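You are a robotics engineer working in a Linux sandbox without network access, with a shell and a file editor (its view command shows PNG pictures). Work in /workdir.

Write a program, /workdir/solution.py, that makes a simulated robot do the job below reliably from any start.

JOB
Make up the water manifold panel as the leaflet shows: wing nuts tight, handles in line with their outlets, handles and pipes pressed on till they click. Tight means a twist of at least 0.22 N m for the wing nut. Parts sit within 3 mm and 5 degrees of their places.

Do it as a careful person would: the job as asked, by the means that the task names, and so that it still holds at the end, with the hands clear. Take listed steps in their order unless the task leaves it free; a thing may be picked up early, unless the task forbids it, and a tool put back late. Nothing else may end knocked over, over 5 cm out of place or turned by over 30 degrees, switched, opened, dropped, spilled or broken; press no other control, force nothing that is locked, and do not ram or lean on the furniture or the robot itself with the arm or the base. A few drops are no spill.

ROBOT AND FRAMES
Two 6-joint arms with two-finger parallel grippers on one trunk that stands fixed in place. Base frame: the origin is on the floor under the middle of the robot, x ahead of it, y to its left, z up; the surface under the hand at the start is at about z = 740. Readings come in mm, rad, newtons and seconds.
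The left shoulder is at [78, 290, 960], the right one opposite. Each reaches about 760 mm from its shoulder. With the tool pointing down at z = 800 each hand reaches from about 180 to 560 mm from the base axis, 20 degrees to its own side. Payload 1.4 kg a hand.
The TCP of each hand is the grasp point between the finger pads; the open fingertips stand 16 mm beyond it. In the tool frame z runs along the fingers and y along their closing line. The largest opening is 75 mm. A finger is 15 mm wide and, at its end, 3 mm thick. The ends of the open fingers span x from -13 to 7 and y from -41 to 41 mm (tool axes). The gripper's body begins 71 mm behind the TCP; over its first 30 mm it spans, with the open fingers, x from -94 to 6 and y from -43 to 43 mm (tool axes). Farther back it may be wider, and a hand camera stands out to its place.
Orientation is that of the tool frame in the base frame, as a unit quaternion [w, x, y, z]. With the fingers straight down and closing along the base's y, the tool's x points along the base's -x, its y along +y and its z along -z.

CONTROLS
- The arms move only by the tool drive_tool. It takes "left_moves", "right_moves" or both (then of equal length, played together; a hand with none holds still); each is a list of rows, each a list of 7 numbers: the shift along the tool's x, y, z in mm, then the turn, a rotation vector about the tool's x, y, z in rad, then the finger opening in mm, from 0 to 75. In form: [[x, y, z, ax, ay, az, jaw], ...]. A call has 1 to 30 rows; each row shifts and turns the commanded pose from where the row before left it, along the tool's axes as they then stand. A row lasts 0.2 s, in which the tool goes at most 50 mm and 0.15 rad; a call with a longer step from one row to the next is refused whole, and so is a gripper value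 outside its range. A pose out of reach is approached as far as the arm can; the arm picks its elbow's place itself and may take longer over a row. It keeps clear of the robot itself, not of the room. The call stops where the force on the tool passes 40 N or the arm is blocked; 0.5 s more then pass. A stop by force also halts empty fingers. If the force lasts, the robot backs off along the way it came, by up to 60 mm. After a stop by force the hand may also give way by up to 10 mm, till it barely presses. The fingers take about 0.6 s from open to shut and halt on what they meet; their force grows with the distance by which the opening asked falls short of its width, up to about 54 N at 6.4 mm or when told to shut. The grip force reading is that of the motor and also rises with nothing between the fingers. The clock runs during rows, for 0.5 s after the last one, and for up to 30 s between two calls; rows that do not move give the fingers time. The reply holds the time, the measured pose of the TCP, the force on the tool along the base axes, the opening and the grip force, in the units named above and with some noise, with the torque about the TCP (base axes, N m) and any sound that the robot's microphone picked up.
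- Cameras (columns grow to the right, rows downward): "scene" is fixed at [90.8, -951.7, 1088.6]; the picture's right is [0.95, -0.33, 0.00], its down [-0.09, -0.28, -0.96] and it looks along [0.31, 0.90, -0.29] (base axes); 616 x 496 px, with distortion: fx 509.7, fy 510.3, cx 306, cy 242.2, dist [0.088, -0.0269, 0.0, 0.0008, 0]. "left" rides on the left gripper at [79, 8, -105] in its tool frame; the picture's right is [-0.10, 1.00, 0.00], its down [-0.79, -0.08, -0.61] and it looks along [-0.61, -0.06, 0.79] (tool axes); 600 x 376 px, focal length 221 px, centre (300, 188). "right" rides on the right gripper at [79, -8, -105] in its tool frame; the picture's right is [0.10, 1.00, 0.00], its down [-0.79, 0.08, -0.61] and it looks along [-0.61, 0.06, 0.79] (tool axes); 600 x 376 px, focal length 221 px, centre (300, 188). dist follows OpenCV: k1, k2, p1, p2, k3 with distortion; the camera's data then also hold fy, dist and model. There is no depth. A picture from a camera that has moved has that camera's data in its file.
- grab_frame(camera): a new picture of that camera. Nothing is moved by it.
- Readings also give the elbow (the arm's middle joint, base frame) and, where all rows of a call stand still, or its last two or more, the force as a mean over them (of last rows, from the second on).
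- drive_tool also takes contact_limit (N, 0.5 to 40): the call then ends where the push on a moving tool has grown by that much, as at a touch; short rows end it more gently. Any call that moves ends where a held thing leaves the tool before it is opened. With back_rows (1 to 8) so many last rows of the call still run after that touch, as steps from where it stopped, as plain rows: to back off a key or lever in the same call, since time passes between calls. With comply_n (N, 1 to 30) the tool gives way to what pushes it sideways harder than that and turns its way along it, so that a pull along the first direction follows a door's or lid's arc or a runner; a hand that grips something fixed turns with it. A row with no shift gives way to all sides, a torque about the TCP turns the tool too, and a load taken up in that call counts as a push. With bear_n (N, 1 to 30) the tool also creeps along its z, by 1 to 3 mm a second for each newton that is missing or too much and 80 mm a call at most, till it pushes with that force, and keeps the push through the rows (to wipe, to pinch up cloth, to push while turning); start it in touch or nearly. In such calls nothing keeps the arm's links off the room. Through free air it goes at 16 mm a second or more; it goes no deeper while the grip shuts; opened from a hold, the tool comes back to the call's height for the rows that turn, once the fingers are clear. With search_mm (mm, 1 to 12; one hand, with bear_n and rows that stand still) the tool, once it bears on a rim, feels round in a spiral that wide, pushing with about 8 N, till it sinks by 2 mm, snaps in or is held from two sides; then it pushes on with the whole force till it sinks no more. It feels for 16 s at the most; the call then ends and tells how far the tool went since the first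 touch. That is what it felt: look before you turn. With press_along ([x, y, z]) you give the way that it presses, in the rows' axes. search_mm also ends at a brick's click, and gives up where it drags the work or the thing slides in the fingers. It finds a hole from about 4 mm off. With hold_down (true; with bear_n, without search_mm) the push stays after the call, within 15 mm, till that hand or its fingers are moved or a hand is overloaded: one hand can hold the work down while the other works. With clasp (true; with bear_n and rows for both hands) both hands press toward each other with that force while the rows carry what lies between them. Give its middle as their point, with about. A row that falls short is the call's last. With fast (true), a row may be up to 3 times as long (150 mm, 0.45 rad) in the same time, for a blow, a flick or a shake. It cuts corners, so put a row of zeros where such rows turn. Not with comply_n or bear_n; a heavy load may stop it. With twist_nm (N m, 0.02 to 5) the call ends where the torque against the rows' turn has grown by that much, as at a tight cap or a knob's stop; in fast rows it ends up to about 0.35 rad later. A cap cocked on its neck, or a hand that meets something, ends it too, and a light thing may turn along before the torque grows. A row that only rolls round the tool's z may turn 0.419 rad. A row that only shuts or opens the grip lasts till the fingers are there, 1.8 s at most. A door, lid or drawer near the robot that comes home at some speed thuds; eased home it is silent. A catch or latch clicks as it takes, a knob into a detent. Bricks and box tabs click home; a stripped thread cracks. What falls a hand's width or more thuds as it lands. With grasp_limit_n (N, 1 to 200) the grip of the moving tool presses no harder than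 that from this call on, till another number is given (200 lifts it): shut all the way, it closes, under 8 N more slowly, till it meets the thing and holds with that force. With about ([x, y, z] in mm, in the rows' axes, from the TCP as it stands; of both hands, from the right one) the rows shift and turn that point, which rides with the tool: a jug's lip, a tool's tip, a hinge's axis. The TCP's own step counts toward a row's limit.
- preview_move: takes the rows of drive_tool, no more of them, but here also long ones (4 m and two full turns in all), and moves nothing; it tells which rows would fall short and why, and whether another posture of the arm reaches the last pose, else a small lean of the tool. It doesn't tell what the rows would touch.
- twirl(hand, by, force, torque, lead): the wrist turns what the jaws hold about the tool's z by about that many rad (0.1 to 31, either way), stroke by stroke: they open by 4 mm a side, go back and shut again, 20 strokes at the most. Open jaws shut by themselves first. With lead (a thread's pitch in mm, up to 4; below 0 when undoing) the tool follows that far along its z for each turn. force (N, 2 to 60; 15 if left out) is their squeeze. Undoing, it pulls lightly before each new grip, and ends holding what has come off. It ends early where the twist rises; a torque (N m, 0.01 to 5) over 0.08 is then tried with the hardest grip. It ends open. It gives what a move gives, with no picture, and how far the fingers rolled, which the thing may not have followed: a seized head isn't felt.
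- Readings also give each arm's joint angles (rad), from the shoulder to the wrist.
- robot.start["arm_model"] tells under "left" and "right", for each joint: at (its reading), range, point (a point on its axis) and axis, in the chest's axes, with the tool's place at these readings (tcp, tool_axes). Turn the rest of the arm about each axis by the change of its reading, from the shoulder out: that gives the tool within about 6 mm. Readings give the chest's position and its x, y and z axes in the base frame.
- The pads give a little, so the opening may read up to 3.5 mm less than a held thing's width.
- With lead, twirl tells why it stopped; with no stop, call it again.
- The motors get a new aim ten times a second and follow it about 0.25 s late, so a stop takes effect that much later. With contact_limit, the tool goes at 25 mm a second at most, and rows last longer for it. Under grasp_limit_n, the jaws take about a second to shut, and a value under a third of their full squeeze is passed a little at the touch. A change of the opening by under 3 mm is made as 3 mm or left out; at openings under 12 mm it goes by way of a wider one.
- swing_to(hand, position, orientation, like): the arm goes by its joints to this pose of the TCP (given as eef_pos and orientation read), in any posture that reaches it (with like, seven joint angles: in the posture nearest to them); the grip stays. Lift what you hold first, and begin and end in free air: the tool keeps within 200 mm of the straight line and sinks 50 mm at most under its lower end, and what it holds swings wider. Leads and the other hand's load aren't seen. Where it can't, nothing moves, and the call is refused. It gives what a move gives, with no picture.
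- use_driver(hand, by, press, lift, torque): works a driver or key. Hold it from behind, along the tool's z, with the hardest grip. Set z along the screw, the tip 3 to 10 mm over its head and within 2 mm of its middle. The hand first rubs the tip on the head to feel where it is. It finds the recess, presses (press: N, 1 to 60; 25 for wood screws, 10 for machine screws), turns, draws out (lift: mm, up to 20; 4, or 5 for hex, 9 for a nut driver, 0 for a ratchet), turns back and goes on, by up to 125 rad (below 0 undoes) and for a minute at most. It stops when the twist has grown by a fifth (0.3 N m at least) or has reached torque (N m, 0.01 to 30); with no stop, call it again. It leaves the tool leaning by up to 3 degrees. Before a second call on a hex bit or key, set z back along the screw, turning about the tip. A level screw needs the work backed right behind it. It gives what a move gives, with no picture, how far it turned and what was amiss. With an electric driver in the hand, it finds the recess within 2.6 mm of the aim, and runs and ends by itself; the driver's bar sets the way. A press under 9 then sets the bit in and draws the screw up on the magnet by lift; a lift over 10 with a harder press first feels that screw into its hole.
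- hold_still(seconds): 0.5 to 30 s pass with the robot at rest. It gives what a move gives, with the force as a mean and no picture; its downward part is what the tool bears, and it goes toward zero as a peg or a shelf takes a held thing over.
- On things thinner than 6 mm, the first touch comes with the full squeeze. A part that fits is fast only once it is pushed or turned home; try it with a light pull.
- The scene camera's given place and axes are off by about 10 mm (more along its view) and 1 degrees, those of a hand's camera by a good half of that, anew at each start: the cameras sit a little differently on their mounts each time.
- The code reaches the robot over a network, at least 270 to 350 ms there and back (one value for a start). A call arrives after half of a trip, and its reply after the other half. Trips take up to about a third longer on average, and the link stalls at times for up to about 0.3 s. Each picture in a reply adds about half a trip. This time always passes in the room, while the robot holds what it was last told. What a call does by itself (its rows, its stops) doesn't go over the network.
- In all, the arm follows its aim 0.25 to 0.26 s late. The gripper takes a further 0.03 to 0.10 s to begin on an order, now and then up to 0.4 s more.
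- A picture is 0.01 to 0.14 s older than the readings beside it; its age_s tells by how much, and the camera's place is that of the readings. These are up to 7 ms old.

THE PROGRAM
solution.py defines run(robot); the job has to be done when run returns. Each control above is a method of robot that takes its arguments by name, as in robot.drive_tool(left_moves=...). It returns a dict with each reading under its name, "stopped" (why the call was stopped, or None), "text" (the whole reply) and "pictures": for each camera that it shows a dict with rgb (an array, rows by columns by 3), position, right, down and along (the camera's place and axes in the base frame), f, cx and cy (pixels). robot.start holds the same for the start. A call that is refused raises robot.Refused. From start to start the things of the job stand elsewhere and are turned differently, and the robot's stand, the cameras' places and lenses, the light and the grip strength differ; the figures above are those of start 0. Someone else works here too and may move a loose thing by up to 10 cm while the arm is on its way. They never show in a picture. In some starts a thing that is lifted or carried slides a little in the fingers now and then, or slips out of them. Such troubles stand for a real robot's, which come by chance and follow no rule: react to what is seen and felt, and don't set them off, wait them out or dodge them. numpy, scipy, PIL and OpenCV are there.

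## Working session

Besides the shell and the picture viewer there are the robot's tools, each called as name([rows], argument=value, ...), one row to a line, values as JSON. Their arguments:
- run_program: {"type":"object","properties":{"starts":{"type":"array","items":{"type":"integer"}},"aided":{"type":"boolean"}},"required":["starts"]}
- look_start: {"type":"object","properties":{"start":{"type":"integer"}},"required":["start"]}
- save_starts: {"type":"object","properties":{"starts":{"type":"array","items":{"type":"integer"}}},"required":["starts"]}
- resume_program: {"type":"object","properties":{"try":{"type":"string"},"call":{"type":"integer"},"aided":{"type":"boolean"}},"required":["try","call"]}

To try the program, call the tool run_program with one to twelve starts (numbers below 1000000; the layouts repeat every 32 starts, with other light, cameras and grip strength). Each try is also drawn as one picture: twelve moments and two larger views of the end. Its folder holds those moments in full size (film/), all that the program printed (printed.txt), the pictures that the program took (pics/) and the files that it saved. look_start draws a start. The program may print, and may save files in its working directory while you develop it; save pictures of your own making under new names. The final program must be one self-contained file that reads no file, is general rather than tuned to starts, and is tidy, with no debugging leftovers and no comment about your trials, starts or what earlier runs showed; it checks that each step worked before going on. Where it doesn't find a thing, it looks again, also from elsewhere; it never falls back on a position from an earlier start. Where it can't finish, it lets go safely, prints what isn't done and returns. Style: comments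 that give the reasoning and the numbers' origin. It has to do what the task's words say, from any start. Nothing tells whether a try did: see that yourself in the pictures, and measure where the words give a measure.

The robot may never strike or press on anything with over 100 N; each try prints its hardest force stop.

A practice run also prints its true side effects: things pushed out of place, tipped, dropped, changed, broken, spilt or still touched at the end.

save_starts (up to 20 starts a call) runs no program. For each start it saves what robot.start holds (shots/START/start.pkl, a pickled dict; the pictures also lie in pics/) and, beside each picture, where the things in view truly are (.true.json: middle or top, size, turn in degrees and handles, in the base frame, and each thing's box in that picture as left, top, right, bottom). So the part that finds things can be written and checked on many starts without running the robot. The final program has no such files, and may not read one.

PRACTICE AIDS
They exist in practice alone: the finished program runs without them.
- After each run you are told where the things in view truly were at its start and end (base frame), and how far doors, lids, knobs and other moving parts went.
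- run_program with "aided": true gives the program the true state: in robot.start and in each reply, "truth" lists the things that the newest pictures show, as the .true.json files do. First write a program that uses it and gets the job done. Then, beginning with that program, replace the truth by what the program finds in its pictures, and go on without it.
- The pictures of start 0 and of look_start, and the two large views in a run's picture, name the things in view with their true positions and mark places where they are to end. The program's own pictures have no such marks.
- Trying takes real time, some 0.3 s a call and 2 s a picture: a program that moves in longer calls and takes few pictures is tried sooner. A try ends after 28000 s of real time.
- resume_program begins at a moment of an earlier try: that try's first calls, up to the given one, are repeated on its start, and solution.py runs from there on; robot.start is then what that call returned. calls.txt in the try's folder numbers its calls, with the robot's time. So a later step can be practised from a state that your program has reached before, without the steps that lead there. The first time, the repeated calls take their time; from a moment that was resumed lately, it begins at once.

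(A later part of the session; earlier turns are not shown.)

View /workdir/view/a.png

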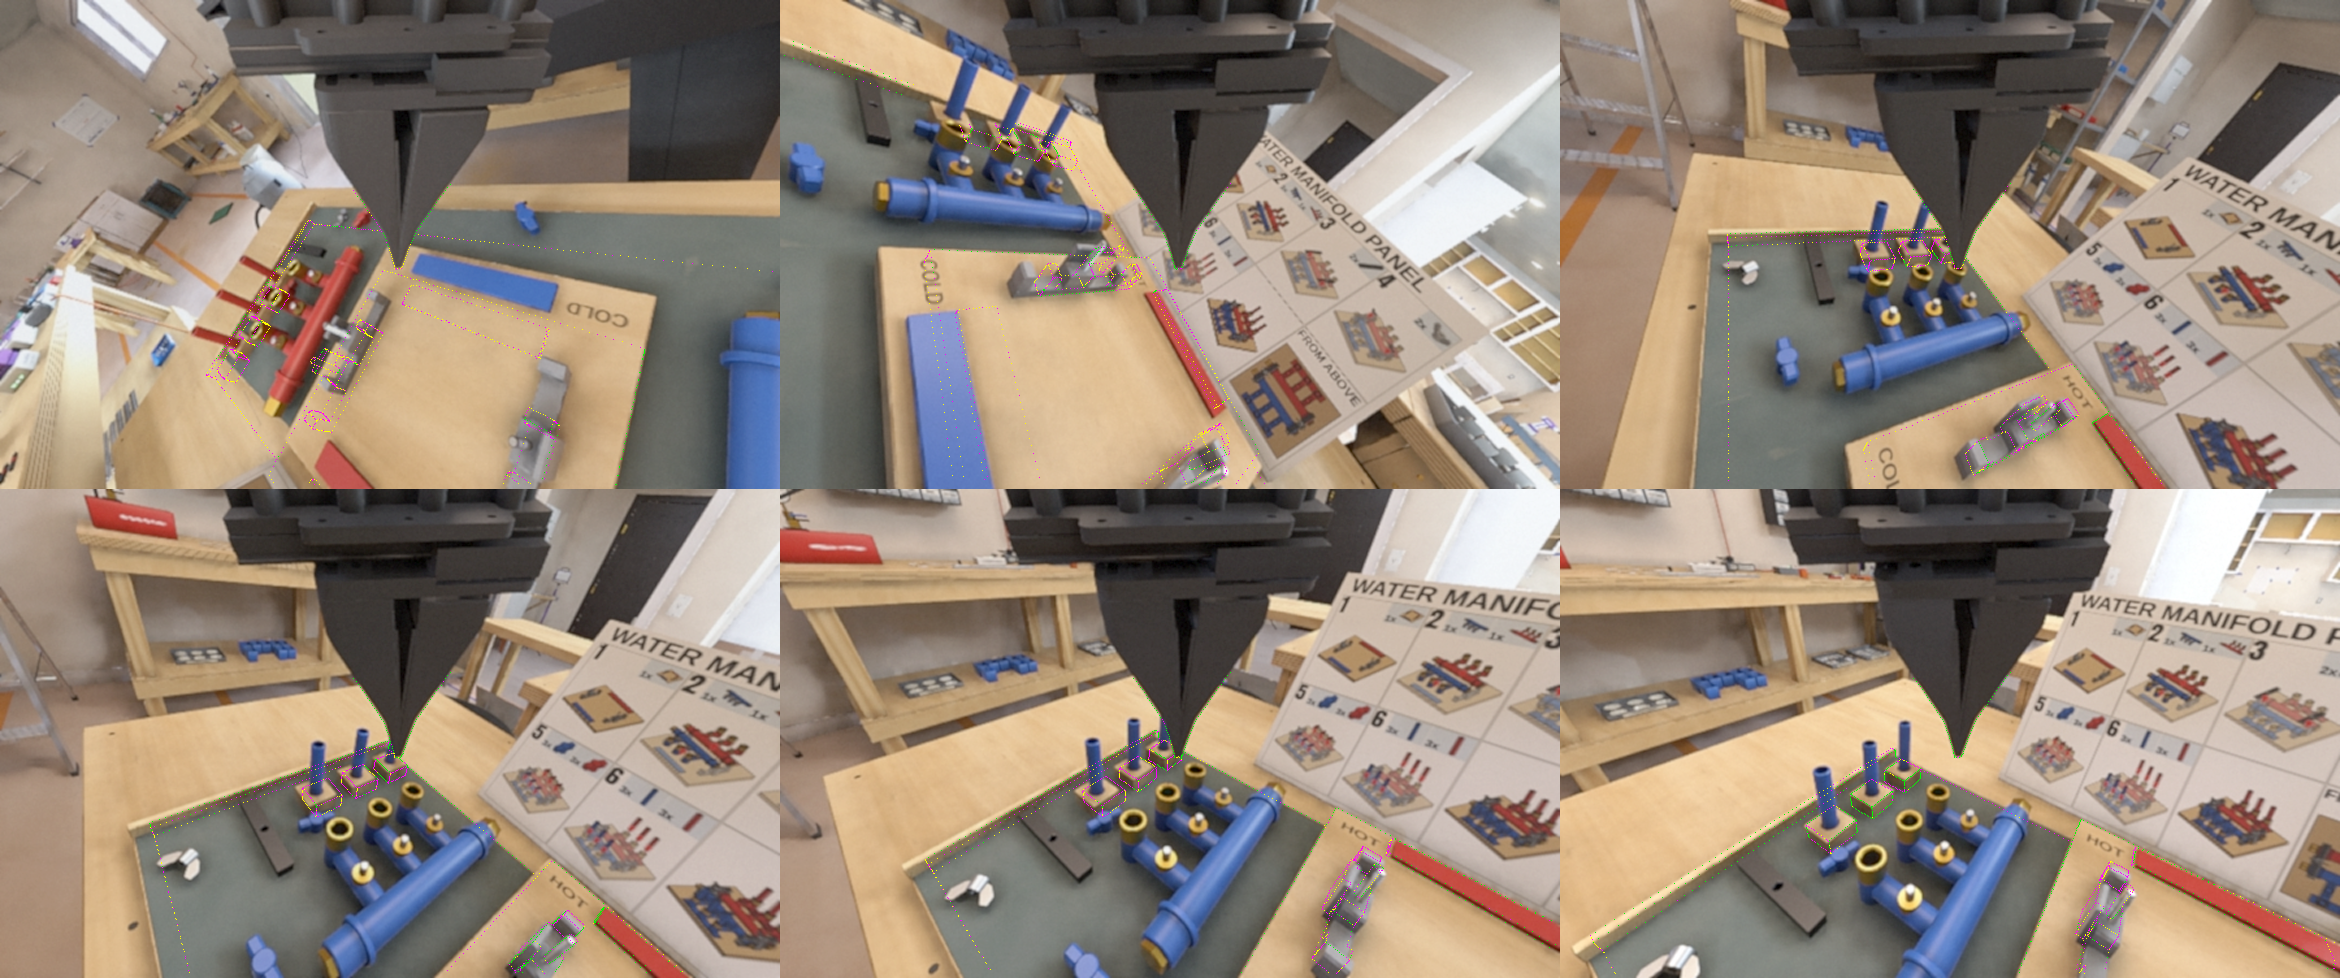

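```bash
cd /workdir; ls; wc -l src/*.py
```

```text
D.pkl
__pycache__
bak
exp
par.pkl
pics
runs
shots
solution.py
src
start0
tools
view
   269 src/arm.py
   242 src/find.py
   260 src/hands.py
    13 src/head.py
   327 src/job.py
   100 src/kin.py
   260 src/plan.py
   120 src/shapes.py
   101 src/solid.py
    91 src/space.py
   386 src/work.py
   457 src/world.py
  2626 total
```

```bash
cd /workdir; cat src/work.py
```

```text
# ---------------------------------------------------------------- looking

class Part(Thing):
    def __init__(self, world, kind):
        super().__init__(world, kind.name, kind.shape)
        self.kind, self.seat = kind, None   # the seat is set once it is fitted
        self.way = self.width = None        # how it was last gripped, and how wide it is there
        self.home = None                    # where it lay when it was first taken up
        self.stops = self.presses = 0       # how often it has been set down since its turn came, and pressed on
        self.baulks = 0                     # how often in a row it could not be taken up
        self.decoys = []                    # places where something else may have passed for it
        self.colour = kind.shape.stuff[0]
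        self.tight, self.stalls = False, 0  # of a nut: how many strokes in a row the twist has ended

    @property
    def middle(self):
        return carry(self.T, self.shape.middle[None])[0]

    @property
    def exposed(self):
        """Whether it lies beside the tray, in front of which the bench ends after 40 mm."""
        return self.middle[2] < MAT_Z + 3

    def doubt(self, yaw, tilt, level, height):
        """The covariance of its pose when it may have turned about its middle and shifted."""
        A = adjoint(pose(None, self.shape.middle))
        return A @ spread(self.T[2, :3], yaw, tilt, level, height) @ A.T

    def lay(self, T, carrier, *doubt):
        self.put(T, 0, carrier)
        self.loosen(self.doubt(*doubt))
        self.misses = 0


class Lookout:
    """The robot with all that it knows about the work, and how it comes to know it."""
    SURE, LOST = 0.55, 0.36   # a thing's share of matched edges: it is surely there; it is not
    HIGH = MAT_Z + 125        # the fingers keep above this till all tall things are found

    def __init__(self, robot):
        self.robot, self.world = robot, World()
        self.surveyed = self.troubled = False
        self.arms = left, right = [Arm(self.world, robot, hand) for hand in ('left', 'right')]
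        left.other, right.other = right, left
        for arm in self.arms:   # its own fingers tell how each camera sits
            self.world.fit(View(arm, robot.start['pictures'][arm.hand]), [arm.fingers], 3, 32)
        self.panel, self.tray = Thing(self.world, 'panel', panel_shape()), Thing(self.world, 'tray', tray_shape())
        self.leaflet = Ghost(leaflet_shape(), pose(None, [190, 0, BENCH_Z - MAT_Z]), self.tray)   # till seen: right behind it

        def several(kind, count):
            return [Part(self.world, kind) for _ in range(count)]

        self.manifolds = {colour: several(manifold_kind(colour), 1) for colour in (RED, BLUE)}
        self.pipes = {colour: several(pipe_kind(colour), 3) for colour in (RED, BLUE)}
        self.handles = {colour: several(handle_kind(colour), 3) for colour in (RED, BLUE)}
        self.bars, self.nuts = several(bar_kind(), 2), several(nut_kind(), 2)
        # They are sought in this order: the faint edges of the bars stand out once all else is accounted for.
        self.parts = sum([*self.manifolds.values(), *self.pipes.values(), *self.handles.values(), self.nuts, self.bars], [])
        Thing(self.world, 'stand', stand_shape(), 0, rough=True).local = np.eye(4)
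        self.blank = self.world.save()

    def standing(self, but=()):
        """All that has been found and is not in a hand."""
        return [t for t in self.world.things() if not isinstance(t.carrier, Arm) and t not in but]

    def loose(self):
        return [part for part in self.parts if part.seat is None and part.local is not None]

    def relief(self, posts=(), but=(), more=()):
        return Relief(self.standing(but) + [self.leaflet] * (self.tray.local is not None) + list(more), posts)

    def nearest(self, point):
        return min(self.arms, key=lambda arm: np.linalg.norm(point - arm.chain.point[0]))

    def look(self, arm, watch=None, doubt=(0.08, 0.05, 2.5, 1), turns=(0,)):
        """Takes a picture and fits all that is known to it; the watched part may have moved, and turned by one of these angles."""
        world, view = self.world, arm.picture()
        things = self.standing() + [arm.fingers] + [arm.held] * (arm.held is not None)
        ground = [self.panel, self.tray] + [part for part in self.parts if part.seat is not None]
        before, fits = world.save(), []
        # Where the picture and the model disagree, the arm's play has flipped or the panel was shoved.
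        for play, shove in ((0, 0), (4, 0), (1, 5)):
            world.restore(before)
            arm.loosen(play)
            self.panel.loosen(spread(Z, shove / 200, 0, shove, 0))
            view.report = world.fit(view, things)
            share = view.share(*ground)
            fits.append((self.SURE if share is None else share - 0.05 * len(fits), view.report, world.save()))
            if fits[-1][0] >= self.SURE:
                break
        share, view.report, after = max(fits, key=lambda fit: fit[0])
        world.restore(after if share > self.LOST else before)
        if arm.held is not None:   # it may have slid along the pads or turned between them
            A = adjoint(inv(arm.held.local) @ pose(None, [0, 0, 8]))
            play, good = ([0.01, 0.05, 0.01, 2.5, 0.3, 2.5], 0.5) if arm.held.kind.small else ([0.04, 0.2, 0.06, 3.5, 0.4, 3.5], 0.76)
            self._refit(view, arm.held, A @ np.diag(np.square(play)) @ A.T, good=good)
        if watch is not None:
            self._refit(view, watch, watch.doubt(*doubt), turns)
        for thing in self.parts + [self.panel]:
            share = view.share(thing)
            if share is not None:
                thing.misses = 0 if share > self.SURE else thing.misses + (share < self.LOST)
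        world.even_out(view)
        view.anchor(self.panel if self.tray.local is None else self.tray)
        return view

    def _refit(self, view, part, cov, turns=(0,), good=0.76):
        """Fits a part that matches poorly again, with more freedom, and keeps that if it is clearly better."""
        if view.share(part) is None:
            return
        (first, length), saved = view.report[part], self.world.save()
        best = saved
        for turn in turns:
            if view.share(part) < good:   # at its true pose a part mostly matches better than this
                self.world.restore(saved)
                part.local = part.local @ pose(spin(Z, turn))
                part.loosen(cov)
                share, seen = self.world.fit(view, [part], 3).get(part, (0, 0))
                if share > max(first + 0.1, view.share(part)) and seen > max(0.7 * length, 25):
                    view.report[part], best = (share, seen), self.world.save()
        self.world.restore(best)

    def viewpoint(self, arm, target, relief, distance, low, unlike=()):
        """A near pose from which the hand's camera sees the point freely and from a new side."""
        count = 3000
        azimuth, lean, roll, u, v, far = DICE.uniform([-np.pi, 0, -np.pi, -0.3, -0.5, distance[0]],
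                                                      [np.pi, 0.75, np.pi, 0.3, -0.25, distance[1]], (count, 6)).T
        R = tool(azimuth, lean, roll)
        seen = carry(arm.lens, unit(np.c_[u, v, np.ones(count)]) * far[:, None])
        T = poses(R, target - np.einsum('nij,nj->ni', R, seen))
        T = T[T[:, 2, 3] > low + 16]
        T = T[arm.reaches(T, relief) > 0.1]
        eyes = (T @ arm.lens)[:, :3, 3]
        sights = unit(eyes - target)
        cost = np.linalg.norm((arm.chain.ik(T)[0] - arm.q) * [1, 1, 1, 0.5, 0.5, 0.3], axis=1) + 6 * (0.75 - sights[:, 2]).clip(0)
        for sight in unlike:
            cost += 6 * (0.65 - np.linalg.norm(sights - sight, axis=1)).clip(0)
        best = np.argsort(cost)[:300]
        best = best[(arm.clearance(T[best], relief) > arm.CLEAR) & ~relief.hides(eyes[best], target)]
        return T[best[0]] if len(best) else None

    def park(self, arm):
        if abs(arm.q - arm.rest).max() > 0.2:
            arm.go(arm.true(arm.rest), self.relief(), 0)

    def visit(self, arm, target, distance, low, unlike=()):
        """Takes the camera to where it sees the point, from farther off if need be; tells whether it could."""
        self.park(arm.other)
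        relief = self.relief(arm.other.column)
        for more in (0, 70, 160):
            T = self.viewpoint(arm, target, relief, np.add(distance, more), low, [unit(v.camera[:3, 3] - target) for v in unlike])
            if T is not None and arm.way_to(arm.reading(T), relief) is not None:
                arm.go(T, relief)
                return True
        return False

    def inspect(self, target, above, count=2, **how):
        """Looks closely at a point from so many sides, with the fingers at least so far above it."""
        arm, views = self.nearest(target), []
        for _ in range(count):
            if self.visit(arm, target, (165, 200), target[2] + above, views):
                views.append(self.look(arm, **how))
        return views

    def find_panel(self, arm, fresh):
        """Finds the panel by its two strips and looks at it till the arm's errors are known."""
        self.park(arm.other)
        good, tried = [], []
        for turn in range(16):
            if fresh:   # from about 300 mm out the camera sees the bench up to the leaflet; the arm pans till the strips show
                azimuth = -arm.side * (0.65, 1.0, 0.3, 1.3, 0)[turn % 5]
                p = arm.chain.point[0] + spin(UP, azimuth) @ [(330, 270, 360, 300)[turn // 5], 0, 0]
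                arm.go(pose(tool(azimuth, 0.05), [p[0], p[1], MAT_Z + 240]), self.relief(arm.other.column))
            elif not self.visit(arm, self.panel.T[:3, 3], (260, 330) if good else (320, 380), self.HIGH, tried[-3:]):
                continue
            view, saved = arm.picture(), self.world.save()
            strips = find_strips(view)
            if strips and fresh:
                hot, cold = strips
                self.panel.put(pose(spin(UP, np.arctan2(*(hot - cold)[1::-1])), (hot + cold) / 2 - 4 * UP), spread(Z, 0.2, 0.001, 40, 0.1))
            if strips and len(good) < 2:
                pin(self.world, view, self.panel, [[108.2, 0, 4], [-108.2, 0, 4]], strips, 4)
            if strips or good:
                view.report = self.world.fit(view, [self.panel, arm.fingers], 3)
            if (view.share(self.panel) or 0) > 0.5:
                fresh = False
                self.world.even_out(view)
                good.append(view)
            else:
                self.world.restore(saved)
            if not fresh:
                view.anchor(self.panel)
                tried.append(view)
            if len(good) == 4:
                return
        raise Trouble('the %s camera does not find the panel' % arm.hand)

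    def track_panel(self, view):
        """Fits the panel and all that is on it from random places within the 10 cm by which it may have been moved."""
        things = [thing for thing in self.standing() if self.panel in (thing, thing.carrier)]
        self.world.fit(view, [self.tray, view.limb.fingers])
        T, saved = self.panel.T, self.world.save()
        best = self.SURE, saved
        for k in range(60):
            shift = spin(UP, 2.4 * k) @ X * 16 * k ** 0.5   # a sunflower's spiral covers the ground evenly
            self.world.restore(saved)
            self.panel.put(moved(T @ pose(spin(Z, DICE.normal() * min(k / 50, 0.1))), shift), spread(Z, 0.12, 0.002, 16, 0.2))
            view.report = self.world.fit(view, [self.panel], 3, 34)
            if (view.share(self.panel) or 0) > self.LOST:
                view.report = self.world.fit(view, things + [self.tray])
                best = max(best, (view.share(*things) or 0, self.world.save()), key=lambda fit: fit[0])
            if best[0] > 0.7:
                break
        self.world.restore(best[1])
        return best[0] > self.SURE

    def find_panel_again(self):
        arm, views = self.nearest(self.panel.T[:3, 3]), []
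        for _ in range(4):
            if self.visit(arm, self.panel.T[:3, 3], (300, 360), self.HIGH + 40, views):
                views.append(arm.picture())
                found = self.track_panel(views[-1])
                views[-1].anchor(self.tray)
                if found:
                    self.panel.misses = 0
                    return self.inspect(self.panel.T[:3, 3], 130)
        raise Trouble('I do not find the panel again')

    def find_tray(self, arm):
        """The panel lies about in the tray's middle; the mat's rim tells where exactly."""
        T = moved(self.panel.T, (MAT_Z - BOARD_Z) * UP)
        for turn in range(6):
            guess = pose(self.panel.T[:3, :3] @ spin(Z, np.pi * (self.panel.T[0, 0] < 0)), T[:3, 3])
            if self.visit(arm, carry(guess, np.array([[-40 + 15 * turn, arm.side * 230, 0]]))[0], (290, 350), self.HIGH):
                view, saved = arm.picture(), self.world.save()
                self.world.fit(view, [self.panel, arm.fingers])
                self.tray.put(guess, spread(Z, 0.06, 0.001, 15 + 10 * turn, 0.3))
                view.report = self.world.fit(view, [self.tray, self.panel], 4, 50)
                if (view.share(self.tray) or 0) > 0.55:   # from afar, a rim's two edges pass for each other
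                    return self.tray.loosen(spread(Z, 0.005, 0, 8, 0))
                self.world.restore(saved)
        raise Trouble('I do not find the tray')

    def find_leaflet(self, views):
        """The leaflet's foot is where the bench's wood ends behind the tray."""
        grid = np.mgrid[190:300:3, -150:151:10, 0:1][..., 0].transpose(1, 2, 0) + (BENCH_Z - MAT_Z) * UP
        wood = clues(views, self.standing(), WOOD, carry(self.tray.T, grid)).mean(1)
        self.leaflet.local[0, 3] = grid[np.argmax(wood <= 0.5 * wood.max()), 0, 0] - 3

    def recognise(self, part, views, point, reach):
        """How well the pictures show such a part near the point, its pose there, and whether it leans."""
        search = Search(views, part.kind, point, reach, self.standing([part]))
        if not search.patches:
            return 0, None, False
        T, leans = search.lying(part.kind.rests + part.kind.odd_rests * (part.home is not None))
        if any(np.linalg.norm(carry(T, part.shape.middle[None]) - decoy) < part.shape.radius + 10 for decoy in part.decoys):
            return 0, None, False
        return search.share(T) * (0.93 if leans else 1), T, leans

    def accept(self, part, share, T, leans):
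        if share > part.kind.least:
            part.lay(T, self.tray, 0.05, 0.1 if leans else 0.015, 1.5, 1.5 if leans else 0.4)
            part.misses = 2 * (leans or share < part.kind.least + 0.08)   # then it wants a closer look
        return share > part.kind.least

    def reconsider(self, part, view):
        """From afar one side of a handle may pass for another; a close picture overrules that if it is clear."""
        search = Search([view], part.kind, part.middle, 6, self.standing([part]))
        if search.patches:
            T, leans = search.lying(part.kind.rests)
            if T[:3, 2] @ part.T[:3, 2] < 0.5 and search.share(T) > max(search.share(part.T), part.kind.least) + 0.05:
                self.accept(part, search.share(T), T, leans)

    def hunches(self, kind, views, count):
        """The places that most likely hold an unknown part of this kind."""
        places = np.mgrid[-230:250:4, -520:521:4, 0:1][..., 0].transpose(1, 2, 0)
        grid = carry(self.tray.T, places)
        grid[..., 2] = Relief(self.standing()).top(grid) + min(kind.shape.radius / 3, 20 if kind.mass else 8)
        density = clues(views, self.standing(), kind.pattern.own, grid)
        density[(places[..., 0] > self.leaflet.local[0, 3] - 10) & (abs(places[..., 1]) < 260)] = 0
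        density[(abs(places[..., :2]) > [165, 400]).any(2)] *= 0.6   # the room beyond the bench shows there too
        density = cv2.GaussianBlur(density, (0, 0), kind.shape.radius / 11)
        peaks = (density == cv2.dilate(density, np.ones((int(kind.shape.radius / 4) * 2 + 1,) * 2))) & (density > 0.03)
        return grid[peaks][np.argsort(-density[peaks])[:count]]

    def pick_out(self, parts, views):
        """Finds in these pictures those of the parts that are still missing."""
        self.find_pipes(views)
        for kind in dict.fromkeys(part.kind for part in parts if part.local is None):
            missing, found = [part for part in parts if part.kind is kind and part.local is None], []
            for point in self.hunches(kind, views, 2 * len(missing) + 3):
                found.append(self.recognise(missing[0], views, point, 8 + kind.shape.radius / 3))
                if sum(share > kind.least + 0.1 for share, _, _ in found) == len(missing):
                    break
            for share, T, leans in sorted(found, key=lambda find: -find[0]):
                taken = [part.middle for part in self.parts if part.local is not None]
                if missing and share and all(np.linalg.norm(carry(T, kind.shape.middle[None]) - p) > 14 for p in taken):
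                    if self.accept(missing[0], share, T, leans):
                        missing.pop(0)

    def find_pipes(self, views):
        """Which colour of pipe stands in each of the tray's blocks, if any."""
        for x, y in [(x, side * y) for x, y in RACK for side in (1, -1)]:
            T = self.tray.T @ pose(None, [x, y, 0])
            axis = carry(T, np.outer(np.arange(26, 80, 4), UP))
            shares = {colour: clues(views, [self.panel, self.tray], colour, axis).mean() for colour in self.pipes}
            colour = max(shares, key=shares.get)
            missing = [pipe for pipe in self.pipes[colour] if pipe.local is None]
            if missing and shares[colour] > 0.4 and all(np.linalg.norm(part.middle - axis[5]) > 20 for part in self.loose()):
                missing[0].lay(T, self.tray, 0.01, 0.015, 1, 0.3)

    def stations(self, arm):
        """Points that together show one arm's half of the tray and of the bench round it; first the blocks, which fix the tray."""
        places = (90, 370), (-110, 360), (-130, 220), (-150, 70), (30, 240), (150, 60)
        return carry(self.tray.T, np.array([(x, arm.side * y, 0) for x, y in places]))

    def survey(self):
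        """Calibrates each arm on the panel and looks over its half of the tray."""
        views = []
        if self.troubled:   # begin afresh, with the other arm
            self.world.restore(self.blank)
            self.arms.reverse()
        for arm in self.arms:
            arm.jaw = 0.0   # shut fingers hide least
            self.find_panel(arm, self.panel.local is None)
            if self.tray.local is None:
                self.find_tray(arm)
            own = []
            for point in self.stations(arm):
                if self.visit(arm, point, (235, 280), self.HIGH, own[-1:]):
                    own.append(self.look(arm))
            views += own
        self.find_leaflet(views)
        for _ in range(2):   # the second time, the parts found so far no longer draw the eye
            self.pick_out(self.parts, views)
        self.surveyed = True
        for part in self.parts:   # sought now, so that nothing is set down on it
            with suppress(Trouble):
                if part.local is None:
                    self.locate(part)

    def confirm(self, part, point):
        """Looks closely for the part at a point; it stays an obstacle there while the hand is near."""
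        views = self.inspect(point, 30 + part.shape.radius / 2)
        part.local = None
        self.find_pipes(views)
        if part.local is None:
            self.accept(part, *self.recognise(part, views, point, 8 + part.shape.radius / 4))
        part.misses = 0
        return views

    def locate(self, part):
        """Finds a part anew: where I last had it, then round that place, then all over the bench."""
        last, views = self.panel.T[:3, 3], []
        if part.local is not None:
            last, views = part.middle, self.confirm(part, part.middle)
        ring = list(np.append(last[:2], MAT_Z) + spin(UP, np.arange(4) * np.pi / 2) @ [70, 0, 0]) * bool(views)
        corners = carry(self.tray.T, np.array([(x, y, 0) for x in (-150, 0, 150) for y in (-400, -170, 170, 400)]))
        rest = sorted([*corners, *self.stations(self.arms[0]), *self.stations(self.arms[1])], key=lambda p: np.linalg.norm(p - last))
        for point in ring + rest:
            if part.local is None and views:
                self.pick_out([part], views[-4:])
                if part.local is not None:
                    views += self.confirm(part, part.middle)
            if part.local is not None:
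                return
            arm = self.nearest(point)
            if self.visit(arm, point, (210, 260), self.HIGH - 20, views[-1:]):
                views.append(self.look(arm))
        part.decoys.clear()
        raise Trouble('I do not find a %s' % part.name)

    def review(self, wanted):
        """Finds the wanted part if it is missing, and every loose one that is not where I thought."""
        if self.panel.misses >= 2:
            self.find_panel_again()
        for part in [part for part in self.loose() if part.misses >= 2 and part is not wanted]:
            with suppress(Trouble):   # it is sought again when its turn comes
                self.locate(part)
        if wanted.local is not None and wanted.baulks >= 4:
            wanted.decoys.append(wanted.middle)
            wanted.local, wanted.baulks = None, 0
        if wanted.local is None or wanted.misses >= 2:
            self.locate(wanted)
```

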